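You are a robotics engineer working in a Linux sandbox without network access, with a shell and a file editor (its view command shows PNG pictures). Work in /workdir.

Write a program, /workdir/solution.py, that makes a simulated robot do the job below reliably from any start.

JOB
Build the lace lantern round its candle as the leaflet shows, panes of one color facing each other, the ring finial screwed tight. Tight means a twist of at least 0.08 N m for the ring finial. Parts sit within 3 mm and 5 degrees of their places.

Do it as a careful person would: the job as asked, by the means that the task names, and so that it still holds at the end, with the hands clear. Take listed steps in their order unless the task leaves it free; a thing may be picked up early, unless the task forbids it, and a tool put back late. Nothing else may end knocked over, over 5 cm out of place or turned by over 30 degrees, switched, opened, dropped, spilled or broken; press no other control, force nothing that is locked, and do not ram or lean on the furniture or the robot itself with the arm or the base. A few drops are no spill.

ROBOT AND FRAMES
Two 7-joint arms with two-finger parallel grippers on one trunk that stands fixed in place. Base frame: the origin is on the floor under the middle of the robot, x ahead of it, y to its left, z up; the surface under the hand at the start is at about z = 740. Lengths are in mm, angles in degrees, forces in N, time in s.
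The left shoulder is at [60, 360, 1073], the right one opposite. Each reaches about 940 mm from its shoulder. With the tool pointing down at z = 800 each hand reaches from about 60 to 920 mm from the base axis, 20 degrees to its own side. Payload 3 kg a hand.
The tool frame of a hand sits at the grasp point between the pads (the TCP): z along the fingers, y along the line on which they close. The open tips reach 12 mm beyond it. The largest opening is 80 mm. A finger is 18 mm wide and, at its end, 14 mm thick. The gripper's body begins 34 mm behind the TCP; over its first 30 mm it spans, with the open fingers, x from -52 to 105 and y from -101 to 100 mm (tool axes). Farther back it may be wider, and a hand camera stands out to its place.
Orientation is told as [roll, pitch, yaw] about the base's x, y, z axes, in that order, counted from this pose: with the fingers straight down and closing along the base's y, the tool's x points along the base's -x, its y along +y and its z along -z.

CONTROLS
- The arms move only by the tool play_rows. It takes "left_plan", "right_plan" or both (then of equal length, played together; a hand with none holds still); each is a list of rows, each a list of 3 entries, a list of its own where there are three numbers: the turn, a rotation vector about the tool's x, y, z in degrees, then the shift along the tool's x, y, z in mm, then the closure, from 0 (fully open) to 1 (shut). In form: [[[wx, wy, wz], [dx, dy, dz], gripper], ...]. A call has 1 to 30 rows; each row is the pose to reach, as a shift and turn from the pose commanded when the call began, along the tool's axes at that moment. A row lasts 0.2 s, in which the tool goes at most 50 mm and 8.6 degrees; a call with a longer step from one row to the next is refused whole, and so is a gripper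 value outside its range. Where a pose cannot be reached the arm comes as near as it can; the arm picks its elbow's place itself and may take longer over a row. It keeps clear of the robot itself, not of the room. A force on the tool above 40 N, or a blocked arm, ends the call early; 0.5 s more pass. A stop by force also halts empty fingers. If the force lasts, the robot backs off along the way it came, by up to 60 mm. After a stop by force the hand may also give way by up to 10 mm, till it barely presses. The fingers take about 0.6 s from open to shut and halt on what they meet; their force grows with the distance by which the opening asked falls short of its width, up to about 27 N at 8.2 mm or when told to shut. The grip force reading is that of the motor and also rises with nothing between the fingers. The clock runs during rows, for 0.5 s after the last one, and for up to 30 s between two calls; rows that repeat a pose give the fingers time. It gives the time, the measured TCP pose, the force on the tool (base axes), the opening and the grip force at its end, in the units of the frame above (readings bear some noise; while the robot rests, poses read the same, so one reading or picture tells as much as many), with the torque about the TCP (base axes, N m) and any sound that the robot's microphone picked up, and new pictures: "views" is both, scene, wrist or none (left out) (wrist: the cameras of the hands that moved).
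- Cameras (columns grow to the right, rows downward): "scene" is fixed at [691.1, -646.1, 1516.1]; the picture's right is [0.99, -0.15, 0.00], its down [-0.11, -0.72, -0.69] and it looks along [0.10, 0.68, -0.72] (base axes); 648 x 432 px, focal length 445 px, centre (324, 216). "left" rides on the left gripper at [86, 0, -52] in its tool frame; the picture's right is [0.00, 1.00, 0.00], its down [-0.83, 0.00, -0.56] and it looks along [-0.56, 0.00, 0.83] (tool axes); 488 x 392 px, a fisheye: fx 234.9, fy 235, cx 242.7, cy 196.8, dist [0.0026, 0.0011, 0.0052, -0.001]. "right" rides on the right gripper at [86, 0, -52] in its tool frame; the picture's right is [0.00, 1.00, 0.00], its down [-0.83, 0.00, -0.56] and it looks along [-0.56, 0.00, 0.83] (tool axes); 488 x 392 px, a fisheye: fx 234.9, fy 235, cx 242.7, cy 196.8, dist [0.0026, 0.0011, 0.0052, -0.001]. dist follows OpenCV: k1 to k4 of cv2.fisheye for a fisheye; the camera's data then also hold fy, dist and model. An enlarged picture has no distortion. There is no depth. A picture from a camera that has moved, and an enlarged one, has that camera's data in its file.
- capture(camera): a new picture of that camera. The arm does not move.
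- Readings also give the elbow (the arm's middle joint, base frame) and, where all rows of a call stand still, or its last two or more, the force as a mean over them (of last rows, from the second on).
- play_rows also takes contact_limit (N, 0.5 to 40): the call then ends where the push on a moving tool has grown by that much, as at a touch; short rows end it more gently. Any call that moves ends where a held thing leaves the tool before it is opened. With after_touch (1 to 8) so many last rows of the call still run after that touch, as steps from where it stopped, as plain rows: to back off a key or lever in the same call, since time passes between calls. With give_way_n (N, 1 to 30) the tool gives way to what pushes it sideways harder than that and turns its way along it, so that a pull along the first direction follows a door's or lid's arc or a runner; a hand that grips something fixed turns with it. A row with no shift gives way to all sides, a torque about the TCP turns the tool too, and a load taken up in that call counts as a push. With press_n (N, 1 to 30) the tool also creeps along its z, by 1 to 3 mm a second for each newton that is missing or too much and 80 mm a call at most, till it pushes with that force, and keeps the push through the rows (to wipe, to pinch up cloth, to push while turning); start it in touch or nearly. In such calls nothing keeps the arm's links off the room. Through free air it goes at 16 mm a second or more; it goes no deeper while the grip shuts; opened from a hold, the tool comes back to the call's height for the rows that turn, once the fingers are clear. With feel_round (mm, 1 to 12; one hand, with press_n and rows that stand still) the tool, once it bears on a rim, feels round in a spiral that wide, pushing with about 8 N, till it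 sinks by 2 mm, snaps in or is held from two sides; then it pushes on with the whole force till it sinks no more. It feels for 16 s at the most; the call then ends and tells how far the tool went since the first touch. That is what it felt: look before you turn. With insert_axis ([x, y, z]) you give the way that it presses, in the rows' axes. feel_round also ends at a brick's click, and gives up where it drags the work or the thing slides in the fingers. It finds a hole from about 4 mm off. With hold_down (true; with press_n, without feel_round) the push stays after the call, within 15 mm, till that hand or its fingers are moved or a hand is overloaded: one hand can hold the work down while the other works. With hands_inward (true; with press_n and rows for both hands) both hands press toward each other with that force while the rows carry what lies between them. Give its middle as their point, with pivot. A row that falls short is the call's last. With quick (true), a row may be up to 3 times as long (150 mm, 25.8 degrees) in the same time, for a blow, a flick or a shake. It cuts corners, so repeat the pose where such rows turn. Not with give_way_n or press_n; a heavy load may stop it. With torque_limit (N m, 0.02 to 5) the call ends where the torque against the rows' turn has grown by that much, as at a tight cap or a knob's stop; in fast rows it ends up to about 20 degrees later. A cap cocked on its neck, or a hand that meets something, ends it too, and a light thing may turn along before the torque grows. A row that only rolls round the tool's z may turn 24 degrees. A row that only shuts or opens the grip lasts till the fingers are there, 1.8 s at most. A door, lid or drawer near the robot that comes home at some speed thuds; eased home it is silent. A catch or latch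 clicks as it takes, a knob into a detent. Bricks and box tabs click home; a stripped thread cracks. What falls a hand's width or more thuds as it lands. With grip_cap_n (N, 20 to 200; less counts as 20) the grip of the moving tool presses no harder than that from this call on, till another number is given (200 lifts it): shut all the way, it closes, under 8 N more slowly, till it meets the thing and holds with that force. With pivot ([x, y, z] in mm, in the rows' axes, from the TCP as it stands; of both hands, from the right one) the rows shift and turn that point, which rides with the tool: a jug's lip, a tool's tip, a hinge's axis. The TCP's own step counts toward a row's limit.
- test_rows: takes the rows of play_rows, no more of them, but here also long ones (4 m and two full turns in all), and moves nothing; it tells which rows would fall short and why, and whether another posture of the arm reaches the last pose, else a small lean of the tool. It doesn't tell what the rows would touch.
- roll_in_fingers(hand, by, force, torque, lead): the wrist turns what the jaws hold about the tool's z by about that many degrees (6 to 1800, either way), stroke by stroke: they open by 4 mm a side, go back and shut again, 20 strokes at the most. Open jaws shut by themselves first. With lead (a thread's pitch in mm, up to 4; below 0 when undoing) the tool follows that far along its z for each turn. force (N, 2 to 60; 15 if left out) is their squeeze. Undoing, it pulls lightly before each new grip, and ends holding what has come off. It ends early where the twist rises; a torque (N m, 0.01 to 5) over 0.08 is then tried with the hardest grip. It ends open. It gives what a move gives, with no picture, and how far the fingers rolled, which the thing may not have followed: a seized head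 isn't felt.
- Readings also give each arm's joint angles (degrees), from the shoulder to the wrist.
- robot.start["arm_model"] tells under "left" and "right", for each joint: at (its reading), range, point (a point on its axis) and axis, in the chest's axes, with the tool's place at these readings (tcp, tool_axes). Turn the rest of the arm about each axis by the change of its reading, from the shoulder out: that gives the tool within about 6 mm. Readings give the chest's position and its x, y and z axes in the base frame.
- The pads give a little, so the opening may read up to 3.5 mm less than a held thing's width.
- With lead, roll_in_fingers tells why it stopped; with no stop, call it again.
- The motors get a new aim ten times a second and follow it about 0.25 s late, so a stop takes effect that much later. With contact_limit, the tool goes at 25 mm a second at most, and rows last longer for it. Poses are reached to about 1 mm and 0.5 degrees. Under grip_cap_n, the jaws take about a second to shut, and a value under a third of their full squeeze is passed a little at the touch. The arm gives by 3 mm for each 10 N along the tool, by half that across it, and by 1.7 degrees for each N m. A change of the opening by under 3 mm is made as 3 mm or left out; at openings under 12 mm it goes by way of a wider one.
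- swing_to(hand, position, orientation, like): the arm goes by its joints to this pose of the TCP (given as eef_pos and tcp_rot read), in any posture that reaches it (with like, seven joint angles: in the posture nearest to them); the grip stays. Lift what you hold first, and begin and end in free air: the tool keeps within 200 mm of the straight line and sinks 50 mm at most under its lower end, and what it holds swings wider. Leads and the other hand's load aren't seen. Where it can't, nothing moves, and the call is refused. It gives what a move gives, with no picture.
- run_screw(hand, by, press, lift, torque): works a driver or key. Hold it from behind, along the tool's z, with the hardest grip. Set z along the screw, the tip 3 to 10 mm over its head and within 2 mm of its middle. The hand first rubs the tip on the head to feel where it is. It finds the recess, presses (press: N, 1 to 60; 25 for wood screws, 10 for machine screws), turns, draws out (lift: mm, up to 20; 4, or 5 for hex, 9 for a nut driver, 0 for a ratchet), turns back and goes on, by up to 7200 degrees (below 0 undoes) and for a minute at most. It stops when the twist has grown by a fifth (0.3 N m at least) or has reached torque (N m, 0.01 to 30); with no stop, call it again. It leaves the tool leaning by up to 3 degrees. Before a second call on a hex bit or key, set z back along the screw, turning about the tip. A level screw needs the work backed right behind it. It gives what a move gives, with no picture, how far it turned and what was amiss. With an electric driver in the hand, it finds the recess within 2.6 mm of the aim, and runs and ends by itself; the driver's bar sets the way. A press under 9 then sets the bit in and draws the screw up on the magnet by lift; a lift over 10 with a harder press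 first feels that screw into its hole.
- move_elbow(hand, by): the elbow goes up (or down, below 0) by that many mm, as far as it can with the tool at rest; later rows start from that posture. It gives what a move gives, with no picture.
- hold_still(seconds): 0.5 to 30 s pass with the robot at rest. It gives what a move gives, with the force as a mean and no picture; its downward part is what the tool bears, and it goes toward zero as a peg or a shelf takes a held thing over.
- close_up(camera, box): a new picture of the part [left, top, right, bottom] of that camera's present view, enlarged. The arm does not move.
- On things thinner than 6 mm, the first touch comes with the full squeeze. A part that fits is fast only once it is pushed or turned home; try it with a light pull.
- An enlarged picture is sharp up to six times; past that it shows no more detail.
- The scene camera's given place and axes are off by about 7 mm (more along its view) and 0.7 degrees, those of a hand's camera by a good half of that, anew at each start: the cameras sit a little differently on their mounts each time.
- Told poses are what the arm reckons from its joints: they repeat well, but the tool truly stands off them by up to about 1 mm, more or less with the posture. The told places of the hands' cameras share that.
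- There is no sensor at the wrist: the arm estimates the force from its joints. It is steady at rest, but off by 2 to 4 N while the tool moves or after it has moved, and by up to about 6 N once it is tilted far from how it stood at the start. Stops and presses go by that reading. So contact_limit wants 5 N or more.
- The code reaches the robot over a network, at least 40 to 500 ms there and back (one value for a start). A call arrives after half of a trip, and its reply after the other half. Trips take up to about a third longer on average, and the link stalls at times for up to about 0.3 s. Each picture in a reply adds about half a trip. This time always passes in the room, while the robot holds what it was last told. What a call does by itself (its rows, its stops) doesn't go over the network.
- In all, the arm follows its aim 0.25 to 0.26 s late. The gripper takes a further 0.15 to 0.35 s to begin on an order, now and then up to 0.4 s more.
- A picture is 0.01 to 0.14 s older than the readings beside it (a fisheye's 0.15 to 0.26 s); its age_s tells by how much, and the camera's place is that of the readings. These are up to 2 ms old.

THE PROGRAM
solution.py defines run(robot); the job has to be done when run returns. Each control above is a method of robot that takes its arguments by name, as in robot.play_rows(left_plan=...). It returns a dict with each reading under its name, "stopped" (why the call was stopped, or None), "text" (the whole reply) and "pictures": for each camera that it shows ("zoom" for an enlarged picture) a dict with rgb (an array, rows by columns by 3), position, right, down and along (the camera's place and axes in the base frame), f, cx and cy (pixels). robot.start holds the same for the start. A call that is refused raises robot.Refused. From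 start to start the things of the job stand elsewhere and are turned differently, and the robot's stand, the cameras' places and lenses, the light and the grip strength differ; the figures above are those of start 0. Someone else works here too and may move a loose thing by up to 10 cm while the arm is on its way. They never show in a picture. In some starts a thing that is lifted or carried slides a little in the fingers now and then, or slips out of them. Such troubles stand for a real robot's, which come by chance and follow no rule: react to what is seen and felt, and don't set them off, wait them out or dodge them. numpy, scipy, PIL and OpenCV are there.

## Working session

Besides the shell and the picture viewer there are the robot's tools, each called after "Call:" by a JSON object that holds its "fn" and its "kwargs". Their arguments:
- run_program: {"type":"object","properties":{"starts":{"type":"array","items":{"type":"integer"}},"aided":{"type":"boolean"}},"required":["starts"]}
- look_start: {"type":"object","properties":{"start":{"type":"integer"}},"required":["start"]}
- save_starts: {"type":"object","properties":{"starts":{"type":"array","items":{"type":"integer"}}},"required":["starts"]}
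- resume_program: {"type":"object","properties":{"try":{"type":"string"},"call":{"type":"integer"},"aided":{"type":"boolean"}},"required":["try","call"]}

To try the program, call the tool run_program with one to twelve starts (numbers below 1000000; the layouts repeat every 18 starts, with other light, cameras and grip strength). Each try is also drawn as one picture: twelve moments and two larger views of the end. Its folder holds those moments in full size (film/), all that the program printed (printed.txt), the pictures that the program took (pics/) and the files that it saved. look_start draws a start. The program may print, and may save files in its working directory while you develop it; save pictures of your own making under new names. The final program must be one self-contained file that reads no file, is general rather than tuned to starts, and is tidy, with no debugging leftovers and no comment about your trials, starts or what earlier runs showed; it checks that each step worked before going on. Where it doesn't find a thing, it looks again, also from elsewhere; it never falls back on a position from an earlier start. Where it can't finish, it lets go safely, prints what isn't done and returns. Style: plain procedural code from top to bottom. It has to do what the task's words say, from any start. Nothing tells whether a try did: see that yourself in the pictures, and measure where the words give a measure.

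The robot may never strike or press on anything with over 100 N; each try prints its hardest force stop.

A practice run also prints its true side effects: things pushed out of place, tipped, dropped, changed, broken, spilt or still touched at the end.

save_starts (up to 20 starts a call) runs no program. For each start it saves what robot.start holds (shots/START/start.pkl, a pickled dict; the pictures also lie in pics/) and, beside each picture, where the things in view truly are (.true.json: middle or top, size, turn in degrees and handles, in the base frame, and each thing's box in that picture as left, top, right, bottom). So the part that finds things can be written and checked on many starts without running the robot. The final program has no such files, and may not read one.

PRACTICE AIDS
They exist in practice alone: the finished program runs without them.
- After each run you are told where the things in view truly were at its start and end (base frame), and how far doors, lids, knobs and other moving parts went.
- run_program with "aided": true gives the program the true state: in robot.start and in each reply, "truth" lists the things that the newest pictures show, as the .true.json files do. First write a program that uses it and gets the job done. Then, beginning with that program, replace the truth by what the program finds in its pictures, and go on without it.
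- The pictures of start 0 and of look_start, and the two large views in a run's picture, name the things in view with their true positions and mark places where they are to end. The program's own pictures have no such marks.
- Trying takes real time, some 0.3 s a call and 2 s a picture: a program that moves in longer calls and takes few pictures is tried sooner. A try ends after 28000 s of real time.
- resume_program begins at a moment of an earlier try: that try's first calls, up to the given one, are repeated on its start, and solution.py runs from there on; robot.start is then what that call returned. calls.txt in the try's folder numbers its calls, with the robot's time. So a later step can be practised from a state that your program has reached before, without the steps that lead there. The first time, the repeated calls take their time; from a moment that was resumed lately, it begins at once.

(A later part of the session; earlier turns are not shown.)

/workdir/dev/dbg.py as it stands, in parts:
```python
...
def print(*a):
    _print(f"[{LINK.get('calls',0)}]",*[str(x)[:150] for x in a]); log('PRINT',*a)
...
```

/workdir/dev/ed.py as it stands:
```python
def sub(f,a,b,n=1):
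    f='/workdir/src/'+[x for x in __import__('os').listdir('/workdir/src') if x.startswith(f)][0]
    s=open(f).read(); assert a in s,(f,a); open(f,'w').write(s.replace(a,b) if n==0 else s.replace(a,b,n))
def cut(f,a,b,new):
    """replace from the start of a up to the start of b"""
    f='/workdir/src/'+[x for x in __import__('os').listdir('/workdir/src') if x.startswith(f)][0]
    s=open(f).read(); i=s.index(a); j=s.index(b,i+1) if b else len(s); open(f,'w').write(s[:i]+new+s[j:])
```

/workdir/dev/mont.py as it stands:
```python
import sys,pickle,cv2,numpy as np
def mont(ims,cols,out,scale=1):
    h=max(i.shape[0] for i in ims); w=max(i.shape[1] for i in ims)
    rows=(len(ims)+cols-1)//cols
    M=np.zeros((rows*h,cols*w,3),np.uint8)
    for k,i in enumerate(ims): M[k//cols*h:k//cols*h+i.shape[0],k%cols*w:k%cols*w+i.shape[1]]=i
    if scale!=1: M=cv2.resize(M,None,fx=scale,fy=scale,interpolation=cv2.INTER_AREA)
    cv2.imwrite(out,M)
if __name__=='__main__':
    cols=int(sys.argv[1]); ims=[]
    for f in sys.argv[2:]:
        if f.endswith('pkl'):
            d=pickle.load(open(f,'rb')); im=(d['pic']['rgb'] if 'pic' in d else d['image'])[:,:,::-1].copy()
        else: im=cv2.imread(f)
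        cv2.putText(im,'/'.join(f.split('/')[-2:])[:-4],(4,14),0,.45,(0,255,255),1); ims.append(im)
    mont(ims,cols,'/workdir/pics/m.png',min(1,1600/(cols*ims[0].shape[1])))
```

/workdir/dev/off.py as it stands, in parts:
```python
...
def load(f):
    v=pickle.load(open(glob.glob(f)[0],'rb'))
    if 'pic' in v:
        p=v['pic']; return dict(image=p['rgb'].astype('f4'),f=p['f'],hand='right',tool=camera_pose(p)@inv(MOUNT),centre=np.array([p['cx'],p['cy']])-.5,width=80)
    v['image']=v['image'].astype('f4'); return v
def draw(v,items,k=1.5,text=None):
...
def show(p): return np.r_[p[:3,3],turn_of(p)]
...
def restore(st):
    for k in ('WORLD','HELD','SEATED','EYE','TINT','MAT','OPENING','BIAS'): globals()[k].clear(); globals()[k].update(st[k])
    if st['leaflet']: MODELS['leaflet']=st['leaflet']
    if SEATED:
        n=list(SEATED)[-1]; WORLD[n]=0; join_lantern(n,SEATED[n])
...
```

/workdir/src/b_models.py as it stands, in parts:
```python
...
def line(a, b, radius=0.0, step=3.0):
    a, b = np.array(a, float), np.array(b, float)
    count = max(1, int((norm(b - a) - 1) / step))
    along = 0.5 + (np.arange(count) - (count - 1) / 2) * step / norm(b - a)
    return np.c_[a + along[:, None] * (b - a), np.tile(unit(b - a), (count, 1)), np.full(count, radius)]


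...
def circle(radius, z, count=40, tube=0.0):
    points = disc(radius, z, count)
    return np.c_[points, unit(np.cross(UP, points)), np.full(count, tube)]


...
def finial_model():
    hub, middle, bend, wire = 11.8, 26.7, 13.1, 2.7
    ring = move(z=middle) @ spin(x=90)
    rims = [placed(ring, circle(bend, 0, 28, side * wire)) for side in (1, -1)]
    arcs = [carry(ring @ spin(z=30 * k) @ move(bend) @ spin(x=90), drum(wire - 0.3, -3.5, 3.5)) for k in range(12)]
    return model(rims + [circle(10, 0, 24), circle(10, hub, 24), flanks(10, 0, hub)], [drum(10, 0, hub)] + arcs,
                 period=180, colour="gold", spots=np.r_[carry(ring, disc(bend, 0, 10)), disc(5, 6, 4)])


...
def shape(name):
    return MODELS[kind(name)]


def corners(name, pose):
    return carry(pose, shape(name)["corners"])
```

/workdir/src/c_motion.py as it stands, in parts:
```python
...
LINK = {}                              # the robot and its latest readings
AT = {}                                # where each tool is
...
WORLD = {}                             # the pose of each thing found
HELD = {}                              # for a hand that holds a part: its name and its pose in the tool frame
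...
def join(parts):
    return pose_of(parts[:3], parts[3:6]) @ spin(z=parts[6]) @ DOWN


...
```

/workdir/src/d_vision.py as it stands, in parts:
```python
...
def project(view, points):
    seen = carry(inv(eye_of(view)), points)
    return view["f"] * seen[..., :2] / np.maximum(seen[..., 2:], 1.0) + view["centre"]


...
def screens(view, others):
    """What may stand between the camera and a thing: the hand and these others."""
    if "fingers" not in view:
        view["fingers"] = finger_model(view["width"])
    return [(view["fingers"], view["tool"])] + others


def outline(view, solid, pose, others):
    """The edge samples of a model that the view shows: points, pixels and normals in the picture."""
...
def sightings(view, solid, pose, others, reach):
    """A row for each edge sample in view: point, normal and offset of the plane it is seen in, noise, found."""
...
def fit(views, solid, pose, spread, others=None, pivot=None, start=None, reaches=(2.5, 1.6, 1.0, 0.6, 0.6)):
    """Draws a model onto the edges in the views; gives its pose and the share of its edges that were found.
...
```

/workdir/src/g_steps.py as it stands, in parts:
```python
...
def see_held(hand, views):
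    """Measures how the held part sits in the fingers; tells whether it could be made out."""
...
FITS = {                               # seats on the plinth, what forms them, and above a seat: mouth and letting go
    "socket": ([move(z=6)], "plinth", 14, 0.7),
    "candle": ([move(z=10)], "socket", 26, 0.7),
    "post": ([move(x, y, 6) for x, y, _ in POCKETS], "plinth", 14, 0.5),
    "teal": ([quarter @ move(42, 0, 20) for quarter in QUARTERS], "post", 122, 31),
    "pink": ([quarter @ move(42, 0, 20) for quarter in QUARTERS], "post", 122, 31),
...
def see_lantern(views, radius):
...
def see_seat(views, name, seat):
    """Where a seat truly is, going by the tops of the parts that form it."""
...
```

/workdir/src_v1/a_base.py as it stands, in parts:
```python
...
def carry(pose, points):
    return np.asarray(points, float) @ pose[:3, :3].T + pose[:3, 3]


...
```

```bash
cd /workdir; for s in 44 51; do f=runs/033_start$s/log.txt; n=$(grep -a -n '===== handed' $f | tail -1 | cut -d: -f1); echo $s; sed -n "$n,\$p" $f | grep -a -e 'feel left' -e '  seat ' -e FEELR -e '  turned' | awk '/turned/{if(!t++)print substr($0,1,135);next} !t{print}' | cut -c1-135; done; cd dev; cat > /tmp/t.py <<'EOF'
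exec(open('/workdir/dev/off.py').read())
ims=[]
for run in ('033_start43','033_start47'):
  L=[]
  for f in sorted(glob.glob(f'/workdir/runs/{run}/v*.pkl')):
    if 'hand_over' in f or L and len(L)<4: L.append(f)
  for f in L[1:3]:
    v=load(f); restore(v['state']); h=v['hand']
    if 'line_up' in f: pose=v['tool']@HELD[h][1]
    else: pose=WORLD['finial']
    pose,sh=fit([v],shape('finial'),pose,(3,1,3,1,.01,1.5),[],v['tool'])
    im=draw(v,[(shape('finial'),pose,screens(v,[]))],3)
    u=(project(v,corners('finial',pose))*3).astype(int); a=np.maximum(u.min(0)-25,0); b=u.max(0)+25
    c=im[a[1]:b[1],a[0]:b[0]]; ims.append(cv2.resize(c,None,fx=520/c.shape[0],fy=520/c.shape[0])[:519])
cv2.imwrite('/tmp/m.png',np.hstack(ims))
EOF
python3 /tmp/t.py
```

```text
44
[325 624s]   seat 0.94 [ 0. -0. -0.  0.  0. -0.] part off [-2.9  1.4 35.2  0.5  2.6 -0.8]
[327 626s]   seat 0.87 [ 0.1  0.   0.   0.   0.  -0. ] part off [ 0.1 -0.1 15.6  0.2  0.5 -0.4]
[330 631s]   feel left 3.4 F [-0.7, -1.6, 8.6]
[334 635s]   seat 0.93 [-0.  -0.  -0.1  0.   0.  -0.1] part off [-0.3  0.5 35.7 -0.2 -0.   0.5]
[336 637s]   seat 0.89 [ 0.1  0.   0.   0.   0.  -0.1] part off [ 0.1  0.4 14.5  0.2 -0.2 -0.3]
[339 642s]   feel left 1.9 F [1.2, -3.4, 5.4]
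[340 643s]   feel left 1.9 F [1.2, -3.4, 5.7]
[342 645s]   turned 0.9 0.77 twist -100 [([704.0, 11.0, 959.0], 6.0, 0), ([704.0, 11.0, 910.0], 42.0, 0), ([704.0, 12.0, 750.0], -48.0,
51
[436 733s]   seat 0.89 [-0.2 -0.   0.5  0.   0.  -0.3] part off [ 0.1 -0.2 32.7  0.7 -2.4  0.6]
[438 736s]   seat 0.91 [-0.4 -0.1  0.3  0.   0.  -0.1] part off [ 0.1  0.8 15.4  0.1 -0.4  0.1]
[440 737s]   seat 0.9 [-0.4 -0.1  0.6  0.   0.  -0.4] part off [ 0.3 -0.7 14.4  0.1  0.  -0.8]
[443 742s]   feel left 0.4 F [0.2, -1.6, 2.6]
[444 743s]   feel left 0.6 F [0.3, -1.7, 2.5]
[446 745s]   turned 1.3 0.72 twist -100 [([673.0, -19.0, 959.0], -26.0, 0), ([673.0, -19.0, 910.0], -2.0, 0), ([672.0, -19.0, 750.0], 0
```

View /tmp/m.png

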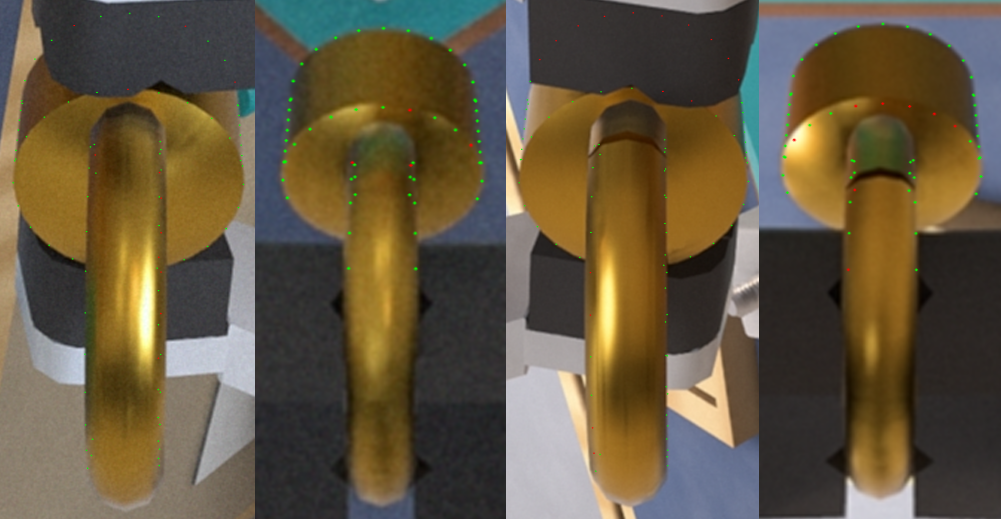

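```bash
cd /workdir/dev; cat > /tmp/e.py <<'EOF'
from ed import *
sub('b_','''    arcs = [carry(ring''','''    rims += [line((0, -0.8, middle), (0, 0.8, middle), side * (bend + wire), 0.1) for side in (1, -1)]
    arcs = [carry(ring''')
EOF
PYTHONPATH=. python3 /tmp/e.py; sed -i "s/    if st\['leaflet'\]: MODELS/    GRIPPED.update(st.get('GRIPPED',{})); ROUTE.update(st.get('ROUTE',{}))\n&/" off.py; cat > /tmp/t.py <<'EOF'
exec(open('/workdir/dev/off.py').read())
for d in sorted(glob.glob('/workdir/runs/033*')):
  F=sorted(glob.glob(d+'/v*.pkl')); H=[i for i,f in enumerate(F) if 'hand_over' in f]
  if not H or 'line_up' not in F[H[-1]+1]: continue
  out=[]
  for f in [F[H[-1]+1],F[H[-1]+2]]+[f for f in F if 'see_turned' in f][:1]:
    v=load(f); restore(v['state']); h=v['hand']; AT[h]=v['tool']; LINK[h+'_gripper_width']=v['width']
    if out: HELD[h]=keep
    b=HELD[h][1]; see_held(h,[v]); keep=HELD[h]; see_lantern([v],3); pl=see_seat([v],'finial',FITS['finial'][0][0])
    t=[t for t in v['truth'] if 'finial' in t['name']][0]
    c=show(HELD[h][1]@inv(b)); out.append(f"dy {c[4]:.1f} h {(inv(pl)@WORLD['finial'])[2,3]:.1f}/{t['centre'][2]-953:.0f}")
  print(d[-2:],' | '.join(out))
EOF
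python3 /tmp/t.py
```

```text
37 dy -1.9 h 34.6/35 | dy -0.3 h 15.6/15 | dy -3.2 h 6.2/6
39 dy -2.8 h 35.2/36 | dy -0.3 h 15.5/15 | dy -2.3 h 6.0/6
40 dy -2.7 h 35.6/34 | dy 0.1 h 14.9/13
43 dy -2.3 h 35.1/35 | dy -0.2 h 16.3/16 | dy -2.7 h 5.7/6
44 dy -2.3 h 35.9/36 | dy -0.3 h 16.2/16 | dy -2.8 h 6.2/6
45 dy -1.7 h 33.9/35 | dy -0.5 h 16.4/16 | dy -3.7 h 6.4/6
46 dy -3.4 h 38.1/36 | dy 0.4 h 15.8/15 | dy -2.5 h 4.8/6
47 dy -3.0 h 35.7/35 | dy -0.2 h 15.1/14 | dy -2.8 h 6.0/6
51 dy -2.1 h 33.8/34 | dy -0.6 h 16.1/15 | dy -2.6 h 5.9/6
53 dy -2.4 h 35.6/35 | dy -0.0 h 16.0/15 | dy -2.3 h 5.4/6
```

```bash
cd /workdir; f=runs/033_start42/log.txt; grep -a -v -e ' photo ' -e TROUBLE $f | awk '/===== candle/&&!a++{p=1} p&&n++<17' | cut -c1-125; echo ...; grep -a -e 'refine candle' -e jaws $f | awk -F'[[ ]' '$2>87&&$2<150' | cut -c1-120; echo ...; grep -a -e 'refine pink 0' -e 'refine finial' $f | awk -F'[[ ]' '$2>87&&$2<343||$2>550&&$2<570' | cut -c1-120
```

```text
[65 155s] ===== candle real 503
[68 168s]   refine candle share 0.9 sure 0.9 moved [3.  5.1] err [ 0.4  1.3 -0.7] yaw 16.1 tilt 0.0/0
[70 170s]   refine candle share 0.92 sure 0.91 moved [0.3 4.8] err [ 0.5  1.5 -0.9] yaw 20.9 tilt 0.0/0
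[72 174s]   feel left 0.7 F [0.1, 0.8, -1.0]
[73 176s]   jaws left 0 -> 35.6
[74 178s]   took candle left lean 0 spare 77
[76 183s]   held candle 0.93 change [-2.3  0.1  1.8  0.3 -1.2  0. ] err [ 0.2 -0.2 -3. ] yaw 20.5 tilt 1.3/0
[76 183s]   lantern 0.88 [656.9  -36.97 737.93] -72.0 err [-0.1  0.  -2.1] yaw 0.0 tilt 0.0/0
[76 183s]   seat 0.92 [ 0.7 -0.5  0.2  0.   0.   0. ] part off [-1.1 -3.2 52.3 -1.   0.9 -0.5]
[78 185s]   held candle 0.96 change [ 0. -0. -0. -0.  0. -0.] err [-0.5 -0.7 -2.8] yaw 21.3 tilt 0.1/1
[78 185s]   lantern 0.82 [657.69 -36.62 738.47] -72.9 err [ 0.7  0.4 -1.5] yaw -0.9 tilt 0.0/0
[78 185s]   seat 0.95 [-0.1 -0.1 -0.2  0.   0.   0. ] part off [-0.1  0.1 31.3 -0.1  0.   1.2]
[80 187s]   held candle 0.97 change [-0.1 -0.   0.  -0.   0.1  0. ] err [-0.4 -0.9 -2.9] yaw 21.3 tilt 0.5/2
[80 187s]   lantern 0.89 [657.69 -36.89 738.51] -73.0 err [ 0.7  0.1 -1.5] yaw -1.0 tilt 0.0/0
[80 187s]   seat 1.0 [-0.  -0.  -0.1 -0.   0.   0. ] part off [-0.1  0.3 31.1  0.5  0.1  0.4]
[83 192s]   feel left 0.7 F [1.1, 0.7, -1.7]
[84 194s]   feel left 0.6 F [0.3, 1.5, 0.0]
...
[97 206s]   refine candle share 0.87 sure 0.87 moved [4.8 3.1] err [ 1.2  2.8 -5.1] yaw 18.9 tilt 1.0/0
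[133 261s]   refine candle share 0.65 sure 0.65 moved [2.2 1.3] err [ 2.5  4.5 -4.7] yaw 17.6 tilt 1.0/0
[135 263s]   refine candle share 0.84 sure 0.84 moved [4.1 0.2] err [ 2.6  8.6 -5.3] yaw 17.4 tilt 1.0/0
[138 268s]   jaws right 0 -> 45.5
[139 270s]   jaws right 52 -> 51.5
[149 278s]   refine candle share 0.68 sure 0.68 moved [7.8 3.9] err [ 1.8  2.8 -5.2] yaw 17.3 tilt 1.0/0
...
[98 206s]   refine finial share 0.24 sure 0.04 moved [16.8 11.2] err [-3.  -9.7  4.3] yaw -12.0 tilt 104.1/104
[103 206s]   refine pink 0 share 1.0 sure 0.66 moved [7.6 1.1] err [-4.1 -0.4  0.8] yaw 0.1 tilt 1.1/3
[107 206s]   refine finial share 0.41 sure 0.22 moved [0.9 0.1] err [-292.9  157.9   14.1] yaw 31.3 tilt 0.0/104
[108 206s]   refine finial share 0.33 sure 0.18 moved [0.5 1.4] err [-295.2  172.    14.1] yaw 29.6 tilt 0.0/104
[109 206s]   refine finial share 0.38 sure 0.2 moved [0.3 1.6] err [  44.7 -602.2    3.9] yaw 39.5 tilt 102.8/104
[110 206s]   refine finial share 0.37 sure 0.22 moved [7.5 1.7] err [  93.2 -598.     4.3] yaw 25.6 tilt 103.7/104
[116 223s]   refine finial share 0.5 sure 0.1 moved [17.5 11. ] err [ -3.6 -10.2   4.1] yaw -11.7 tilt 103.3/104
[117 223s]   refine finial share 0.43 sure 0.24 moved [5.7 4.1] err [-281.9   95.1   14.2] yaw -37.2 tilt 0.0/104
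[118 223s]   refine finial share 0.36 sure 0.21 moved [0.8 0.8] err [-271.4   45.5   14.1] yaw 21.4 tilt 0.0/104
[119 223s]   refine finial share 0.31 sure 0.19 moved [0.9 1.2] err [-274.3   58.5   14.2] yaw 19.1 tilt 0.0/104
[120 223s]   refine finial share 0.42 sure 0.22 moved [1.1 2.9] err [-257.4  -27.6   14.1] yaw -27.8 tilt 0.0/104
[126 237s]   refine finial share 0.51 sure 0.09 moved [16.7  9.7] err [ -3.1 -10.2   4.4] yaw -10.3 tilt 104.6/104
[127 237s]   refine finial share 0.42 sure 0.25 moved [0.5 2.9] err [-276.9   78.8   14.1] yaw 42.6 tilt 0.0/104
[128 237s]   refine finial share 0.35 sure 0.18 moved [4.9 1.6] err [  61.4 -610.2    3.9] yaw 43.8 tilt 102.3/104
[129 237s]   refine finial share 0.39 sure 0.23 moved [1.6 2.5] err [-297.2  182.3   14.1] yaw 39.0 tilt 0.0/104
[130 237s]   refine finial share 0.4 sure 0.24 moved [8.6 3.6] err [-290.1  146.4   14.1] yaw 39.7 tilt 0.0/104
[150 278s]   refine finial share 0.27 sure 0.04 moved [18.1 13.4] err [ -3.7 -10.    4.4] yaw -14.2 tilt 104.1/104
[155 278s]   refine pink 0 share 0.95 sure 0.49 moved [0.7 0.2] err [-3.6 -0.9  0.8] yaw 0.2 tilt 1.0/3
[159 278s]   refine finial share 0.35 sure 0.28 moved [0.3 0.6] err [-271.4   40.3   14.1] yaw 42.5 tilt 0.0/104
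[160 278s]   refine finial share 0.39 sure 0.21 moved [4.6 4.4] err [-296.6  176.1   14. ] yaw 32.3 tilt 0.0/104
[161 278s]   refine finial share 0.52 sure 0.16 moved [9.5 1. ] err [-290.5  108.3   14.1] yaw 42.9 tilt 0.0/104
[162 278s]   refine finial share 0.52 sure 0.25 moved [7.4 3.3] err [ 157.1 -586.4    3.4] yaw 27.6 tilt 101.2/104
[163 278s]   refine pink 0 share 0.83 sure 0.6 moved [1.4 1.5] err [ 71.2 -37.9 -56.9] yaw 29.6 tilt 90.8/3
[169 300s]   refine finial share 0.48 sure 0.1 moved [14.3  3.6] err [-3.2 -9.3  4.6] yaw -3.5 tilt 105.4/104
[170 300s]   refine finial share 0.41 sure 0.24 moved [1.1 1.8] err [-274.3   60.9   14. ] yaw -33.1 tilt 0.0/104
[171 300s]   refine finial share 0.32 sure 0.21 moved [1.1 4.4] err [-277.7   78.3   14.1] yaw 17.9 tilt 0.0/104
[172 300s]   refine finial share 0.45 sure 0.15 moved [1.4 2.9] err [ 287.7 -556.4    4.7] yaw 15.0 tilt 105.6/104
[173 300s]   refine finial share 0.4 sure 0.24 moved [0.7 3.9] err [-262.    -5.    14.2] yaw 17.9 tilt 0.0/104
[179 314s]   refine finial share 0.35 sure 0.06 moved [17.7 12.2] err [ -3.2 -10.1   4.1] yaw -12.9 tilt 103.1/104
[180 314s]   refine finial share 0.39 sure 0.23 moved [0.8 1.8] err [-297.8  185.    14.1] yaw 43.1 tilt 0.0/104
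[181 314s]   refine finial share 0.43 sure 0.25 moved [1.5 1.8] err [-278.    83.8   14.1] yaw 42.1 tilt 0.0/104
[182 314s]   refine finial share 0.44 sure 0.23 moved [3.3 6.9] err [  60.2 -610.3    3.8] yaw -42.5 tilt 102.1/104
[183 314s]   refine finial share 0.43 sure 0.25 moved [1.3 0.4] err [-285.9  127.2   14. ] yaw 34.9 tilt 0.0/104
[313 547s]   refine pink 0 share 0.85 sure 0.62 moved [1.8 0.8] err [ 69.9 -37.4 -56.9] yaw -1.2 tilt 90.0/3
[317 547s]   refine finial share 0.36 sure 0.05 moved [17.9 13.6] err [ -3.1 -10.1   3.2] yaw -14.0 tilt 100.6/104
[319 547s]   refine finial share 0.38 sure 0.21 moved [2.3 2.3] err [-292.8  156.7   14.1] yaw 33.3 tilt 0.0/104
[320 547s]   refine finial share 0.5 sure 0.29 moved [0.2 4.7] err [-283.5  104.    14.1] yaw -43.8 tilt 0.0/104
[321 547s]   refine finial share 0.48 sure 0.17 moved [12.3  5.6] err [-208.2 -320.2   14.1] yaw -42.8 tilt 0.0/104
[322 547s]   refine finial share 0.46 sure 0.14 moved [8.3 3.2] err [ 299.5 -559.1    3.6] yaw -31.1 tilt 101.5/104
[328 562s]   refine finial share 0.4 sure 0.08 moved [16.2  7.9] err [ -3.3 -10.    4.3] yaw -8.6 tilt 103.6/104
[329 562s]   refine finial share 0.42 sure 0.26 moved [9.1 2.4] err [-276.9   71.1   14.1] yaw -34.3 tilt 0.0/104
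[330 562s]   refine finial share 0.49 sure 0.27 moved [0.8 3. ] err [-281.5   95.6   14.1] yaw 43.2 tilt 0.0/104
[331 562s]   refine finial share 0.42 sure 0.23 moved [1.3 0.7] err [-296.1  169.4   14.1] yaw -35.5 tilt 0.0/104
[332 562s]   refine finial share 0.45 sure 0.19 moved [0.7 1.4] err [-284.2  121.5    4. ] yaw -44.7 tilt 103.0/104
[338 573s]   refine finial share 0.51 sure 0.11 moved [15.9  9.4] err [-2.5 -9.6  4.3] yaw -10.1 tilt 103.9/104
[339 573s]   refine finial share 0.36 sure 0.21 moved [0.7 2.1] err [-283.1  109.7   14.1] yaw 40.2 tilt 0.0/104
[340 573s]   refine finial share 0.32 sure 0.17 moved [1.5 1.2] err [-284.5  124.8   14.1] yaw -30.6 tilt 0.0/104
[341 573s]   refine finial share 0.4 sure 0.21 moved [1.9 0.8] err [ 251.9 -561.9    4.1] yaw 25.6 tilt 102.7/104
[342 573s]   refine finial share 0.39 sure 0.17 moved [1.6 2.9] err [  55.9 -609.6    4.8] yaw 41.9 tilt 105.8/104
[556 922s]   refine finial share 0.43 sure 0.27 moved [2.7 2.5] err [-271.1   49.9   14.2] yaw 23.4 tilt 0.0/104
[564 931s]   refine finial share 0.38 sure 0.25 moved [ 9.5 10.1] err [-274.    56.9   14.2] yaw 36.1 tilt 0.0/104
[565 931s]   refine finial share 0.43 sure 0.25 moved [10.9  8.9] err [-294.5  159.4   14.1] yaw 39.6 tilt 0.0/104
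[566 931s]   refine finial share 0.46 sure 0.17 moved [11.9  8.8] err [-200.3 -365.4   14.1] yaw 41.7 tilt 0.0/104
[567 931s]   refine finial share 0.48 sure 0.23 moved [0.7 2.3] err [ 159.7 -586.7    4.6] yaw 23.2 tilt 104.5/104
[568 931s]   refine finial share 0.38 sure 0.22 moved [1.3 1.9] err [-283.   103.2   14.1] yaw 36.2 tilt 0.0/104
```

```bash
cd /workdir/dev; cat > /tmp/t.py <<'EOF'
exec(open('/workdir/dev/off.py').read())
ims=[]
for run in ('033_start43','033_start47','033_start39'):
    F=sorted(glob.glob(f'/workdir/runs/{run}/v*.pkl')); H=[i for i,f in enumerate(F) if 'hand_over' in f]
    v=load(F[H[-1]+1]); restore(v['state']); h=v['hand']; p0=v['tool']@HELD[h][1]
    pose,sh=fit([v],shape('finial'),p0,(3,1,3,1,.01,1.5),[],v['tool'])
    r=sightings(v,shape('finial'),pose,screens(v,[]),1.0); own=carry(inv(pose),r[:,:3]); e=(r[:,:3]*r[:,3:6]).sum(1)-r[:,6]
    out=((r[:,3:6]@pose[:3,:3])*(own*[1,1,0])).sum(1)>0; e=np.where(out,-e,e)
    print(run,'crown',(own[:,2]>20).sum(),e[own[:,2]>26].round(2))
    for z in (0,11.8):
        k=(abs(own[:,2]-z)<.1)&(r[:,8]>0); a=np.degrees(np.arctan2(own[k,1],own[k,0])); print(z,' '.join(f'{x:.0f}:{y:.2f}' for x,y in list(zip(a,e[k]))[::2]))
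    im=cv2.resize(v['image'][:,:,::-1].astype('u1'),None,fx=5,fy=5,interpolation=cv2.INTER_CUBIC)
    for u in outline(v,shape('finial'),pose,[])[1]: cv2.circle(im,tuple(((u+.5)*5).astype(int)),2,(0,255,0),-1)
    u=(project(v,corners('finial',pose))*5).astype(int); a=np.maximum(u.min(0)-35,0); b=u.max(0)+35
    c=im[a[1]:b[1],a[0]:b[0]]; ims.append(cv2.resize(c,None,fx=640/c.shape[0],fy=640/c.shape[0])[:639])
cv2.imwrite('/tmp/m.png',np.hstack(ims))
EOF
python3 /tmp/t.py
```

```text
033_start43 crown 18 [ 0.13  0.07  0.06 -0.16  0.25  0.26  0.07 -0.05  0.06  0.08  0.09  0.1   0.11  0.11]
0 90:-0.05 120:-0.21 150:-0.37 180:-0.43 -150:-0.38 -120:-0.15 -90:-0.15
11.8 75:-0.08 105:0.06 135:0.15 165:0.86 -165:0.19 -135:0.16 -105:0.04 -75:-0.06
033_start47 crown 16 [ 0.37  0.35  0.39  0.05 -0.02  0.    0.06  0.06  0.06  0.05  0.04  0.02]
0 0:0.15 30:-0.67 60:-0.48 90:-0.10 -75:-0.28 -45:-0.59 -15:0.45
11.8 0:-0.01 30:0.02 60:0.01 90:-0.04 -105:0.05 -75:-0.01 -45:-0.06 -15:-0.06
033_start39 crown 18 [ 0.06  0.04  0.   -0.07  0.2   0.32  0.01 -0.    0.02  0.03  0.04  0.04  0.04  0.04]
0 90:-0.24 120:-0.48 150:-0.65 180:-0.69 -150:-0.61 -120:-0.40 -90:-0.16
11.8 75:-0.02 105:0.02 135:-0.05 180:-0.03 -150:-0.00 -120:-0.02 -90:-0.01
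```

View /tmp/m.png

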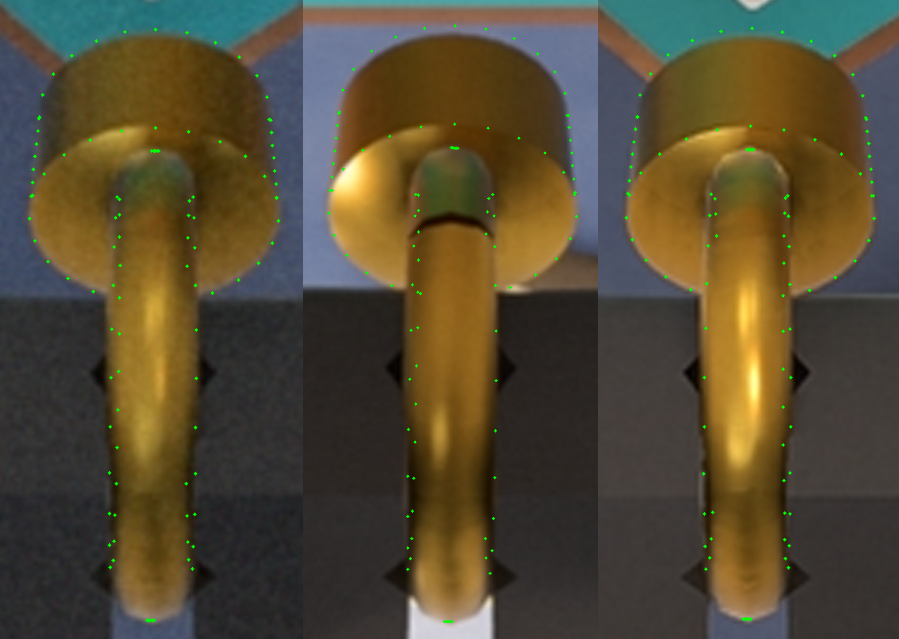

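```bash
cd /workdir; ls; wc -l src/*; cat src/a_base.py src/b_models.py
```

```text
__pycache__
dev
dump.py
mk.sh
pics
runs
shots
solution.py
src
src_v0
src_v1
start0
   67 src/a_base.py
  168 src/b_models.py
  162 src/c_motion.py
  355 src/d_vision.py
  259 src/e_plan.py
  135 src/f_look.py
  499 src/g_steps.py
 1645 total
"""Builds the lace lantern: plinth, socket, candle, posts, panes, crown frame, roof, ring finial.

Lengths are in mm, angles in degrees; a pose is a 4 x 4 matrix in the base frame.
"""
import itertools

import cv2
import numpy as np
from numpy.linalg import inv, norm
from scipy.ndimage import gaussian_filter1d
from scipy.spatial import ConvexHull
from scipy.spatial.transform import Rotation

HANDS = ("left", "right")
OTHER = {"left": "right", "right": "left"}
SIDE = {"left": 1, "right": -1}
UP = np.array([0.0, 0.0, 1.0])


class Trouble(Exception):
    """A step did not work out; the text says what was seen or felt."""


# ---------------------------------------------------------------- poses

def pose_of(shift=(0, 0, 0), turn=(0, 0, 0)):
    pose = np.eye(4)
    pose[:3, :3] = cv2.Rodrigues(np.radians(np.asarray(turn, float)))[0]
    pose[:3, 3] = shift
    return pose


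def move(x=0.0, y=0.0, z=0.0):
    return pose_of((x, y, z))


def spin(x=0.0, y=0.0, z=0.0):
    return pose_of(turn=(x, y, z))


def carry(pose, points):
    return np.asarray(points, float) @ pose[:3, :3].T + pose[:3, 3]


def turn_of(pose):
    return Rotation.from_matrix(pose[:3, :3]).as_rotvec(degrees=True)


def yaw_of(pose):
    return np.degrees(np.arctan2(pose[1, 0], pose[0, 0]))


def lean_of(pose):
    return np.degrees(np.arccos(np.clip(pose[2, 2], -1, 1)))


def gap(a, b):
    """Distance and angle between two poses."""
    return norm(a[:3, 3] - b[:3, 3]), norm(turn_of(inv(a) @ b))


def unit(v):
    return v / np.maximum(norm(v, axis=-1, keepdims=True), 1e-9)


DOWN = spin(y=180)
MOUNT = move(86.3, 0, -52) @ spin(y=-34.23) @ spin(z=90)


# ---------------------------------------------------------------- shapes
# A model holds edge samples (point, tangent, radius of a round outline) and convex solids.

def line(a, b, radius=0.0, step=3.0):
    a, b = np.array(a, float), np.array(b, float)
    count = max(1, int((norm(b - a) - 1) / step))
    along = 0.5 + (np.arange(count) - (count - 1) / 2) * step / norm(b - a)
    return np.c_[a + along[:, None] * (b - a), np.tile(unit(b - a), (count, 1)), np.full(count, radius)]


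def oblong(half_x, half_y, z, x=0.0, y=0.0):
    return np.array([[x + i * half_x, y + j * half_y, z] for i, j in ((1, 1), (-1, 1), (-1, -1), (1, -1))], float)


def disc(radius, z, count=16):
    angle = np.arange(count) * 2 * np.pi / count
    return np.c_[radius * np.cos(angle), radius * np.sin(angle), np.full(count, z)]


def loop(corners, step=3.0):
    return np.vstack([line(a, b, step=step) for a, b in zip(corners, np.roll(corners, -1, 0))])


def rungs(lower, upper, step=3.0):
    return np.vstack([line(a, b, step=step) for a, b in zip(lower, upper)])


def circle(radius, z, count=40, tube=0.0):
    points = disc(radius, z, count)
    return np.c_[points, unit(np.cross(UP, points)), np.full(count, tube)]


def flanks(radius, low, high):
    return np.vstack([line((0, 0, low), (0, 0, high), side * radius, 1.5) for side in (1, -1)])


def block(x, y, z):
    return np.array(list(itertools.product(x, y, z)), float)


def drum(radius, low, high):
    return np.r_[disc(radius, low), disc(radius, high)]


def cage(half_x, half_y, low, high):
    lower, upper = oblong(half_x, half_y, low), oblong(half_x, half_y, high)
    return np.r_[loop(lower), loop(upper), rungs(lower, upper)]


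def placed(pose, edges):
    return np.c_[carry(pose, edges[:, :3]), edges[:, 3:6] @ pose[:3, :3].T, edges[:, 6]]


def model(edges, solids, **more):
    faces = [np.unique(ConvexHull(corners).equations.round(4), axis=0) for corners in solids]
    return dict(more, edges=np.vstack(edges), faces=faces, solids=solids, corners=np.vstack(solids))


def bulk(*solids):
    return model([np.zeros((0, 7))], list(solids))


QUARTERS = [spin(z=90 * k) for k in range(4)]
POCKETS = oblong(42, 42, 20)
SLOTS = (-78, -26, 26, 78)


def plinth_model():
    return model([cage(59, 59, 0, 20), circle(24.5, 20)] + [loop(oblong(9.3, 9.3, 20, x, y)) for x, y, _ in POCKETS],
                 [block((-59, 59), (-59, 59), (0, 20))], period=90, colour="brown",
                 spots=np.r_[oblong(54, 20, 20), oblong(20, 54, 20), disc(34, 20, 8), oblong(54, 54, 20)])


def socket_model():
    return model([circle(24, 30), circle(20.4, 30), circle(24, 0), flanks(24, 0, 30)], [drum(24, 0, 30)],
                 period=0, colour="gold", spots=np.r_[disc(21, 30, 8), disc(10, 30, 4)])


def candle_model():
    return model([circle(18.3, 47.2), circle(18.3, 0.3), flanks(18.35, 0, 47)], [drum(18.3, 0, 47.2)],
                 period=0, colour="yellow", spots=np.r_[disc(13, 48, 8), disc(8, 20, 4)])


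def post_model():
    notch = np.array([[9, -9], [9, -2.7], [5, -2.7], [5, 2.7], [9, 2.7]])
    section = np.vstack([carry(quarter, np.c_[notch, np.zeros(5)]) for quarter in QUARTERS])
    lips = section[abs(section).max(1) > 8]
    return model([loop(section, 1.5), loop(section + 136 * UP, 1.5), rungs(lips, lips + 136 * UP, 6)],
                 [block((-9, 9), (-9, 9), (0, 136))], period=90, colour="white",
                 spots=np.r_[oblong(5.5, 5.5, 136), oblong(2, 2, 136), oblong(5, 5, 110), oblong(5, 5, 80)])


def pane_model(colour):
    return model([cage(2, 36.5, 0, 109)], [block((-2, 2), (-36.5, 36.5), (0, 109))], period=180, colour=colour,
                 spots=np.r_[block([0], np.linspace(-33, 33, 7), [107]), block([0], (-33, 33), (95, 80))])


def frame_model():
    bars = [carry(quarter, block((27, 57), (-57, 57), (0, 18))) for quarter in QUARTERS]
    return model([cage(57, 57, 0, 18), cage(27, 27, 0, 18)], bars, period=90, colour="brown",
                 spots=np.r_[oblong(52, 20, 18), oblong(20, 52, 18), oblong(33, 33, 18), oblong(52, 52, 18)])


def roof_model():
    eave, neck, top, half = 12.5, 36.7, 51.7, 12.0
    eaves, shoulders = oblong(50, 50, eave), oblong(half, half, neck)
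    return model([loop(oblong(50, 50, 9)), loop(eaves), rungs(eaves, shoulders), cage(half, half, neck, top)],
                 [np.r_[oblong(50, 50, 9), eaves, shoulders], block((-half, half), (-half, half), (neck, top)),
                  block((-26.5, 26.5), (-26.5, 26.5), (0, 9)), drum(3, top, 61)],
                 period=90, colour="teal", spots=np.r_[oblong(44, 44, 15), oblong(44, 15, 15), oblong(15, 44, 15)])


def finial_model():
    hub, middle, bend, wire = 11.8, 26.7, 13.1, 2.7
    ring = move(z=middle) @ spin(x=90)
    rims = [placed(ring, circle(bend, 0, 28, side * wire)) for side in (1, -1)]
    rims += [line((0, -0.8, middle), (0, 0.8, middle), side * (bend + wire), 0.1) for side in (1, -1)]
    arcs = [carry(ring @ spin(z=30 * k) @ move(bend) @ spin(x=90), drum(wire - 0.3, -3.5, 3.5)) for k in range(12)]
    return model(rims + [circle(10, 0, 24), circle(10, hub, 24), flanks(10, 0, hub)], [drum(10, 0, hub)] + arcs,
                 period=180, colour="gold", spots=np.r_[carry(ring, disc(bend, 0, 10)), disc(5, 6, 4)])


def stand_model(length, breadth, height):
    return model([cage(length / 2, breadth / 2, 0, height)],
                 [block((-length / 2, length / 2), (-breadth / 2, breadth / 2), (0, height))])


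def rack_model(stand, part, foot, colour, spots):
    """A stand together with the four parts that it holds."""
    seats = [move(x, 0, foot) for x in SLOTS]
    return model([stand["edges"]] + [placed(seat, part["edges"][::2]) for seat in seats if colour == "white"],
                 stand["solids"] + [carry(seat, part["corners"]) for seat in seats], period=180, colour=colour,
                 spots=np.vstack([carry(seat, spots) for seat in seats]), seats=seats)


def finger_model(opening):
    """The borders between the black pads and the white fingers, and what of the hand hides things."""
    edges, solids = [], [block((-33, 33), (-101, 101), (-105, -33))]
    for side in (1, -1):
        pose = np.diag([1.0, side, 1, 1]) @ move(y=opening / 2)
        edges += [placed(pose, line((8.58, 9.49, 8), (8.75, 9.41, -5), step=0.7)),
                  placed(pose, line((7, 8.11, -5), (-7, 8.0, -5.06), step=0.7))]
        solids += [carry(pose, block((-9, 9), (0, 14), (-5, 12))),
                   carry(pose, np.r_[block((-9, 9), (8, 15), [-5]), block((-10.5, 10.5), (12, 27), (-20, -34))])]
    return model(edges, solids)


MODELS = {"plinth": plinth_model(), "socket": socket_model(), "candle": candle_model(), "post": post_model(),
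          "teal": pane_model("teal"), "pink": pane_model("pink"), "frame": frame_model(), "roof": roof_model(),
          "finial": finial_model(), "poststand": stand_model(200, 52, 22), "panestand": stand_model(196, 94, 20)}
MODELS["tower"] = bulk(block((-60, 60), (-60, 60), (0, 151)), np.r_[oblong(52, 52, 154), oblong(14, 14, 180)],
                       drum(18, 150, 202))
MODELS["postrack"] = rack_model(MODELS["poststand"], MODELS["post"], 6, "white", oblong(4, 4, 136))
MODELS["panerack"] = rack_model(MODELS["panestand"], MODELS["teal"], 5, "pane", block([0], (-32, 32), (80, 98)))


def kind(name):
    return name.split()[0]


def shape(name):
    return MODELS[kind(name)]


def corners(name, pose):
    return carry(pose, shape(name)["corners"])
```

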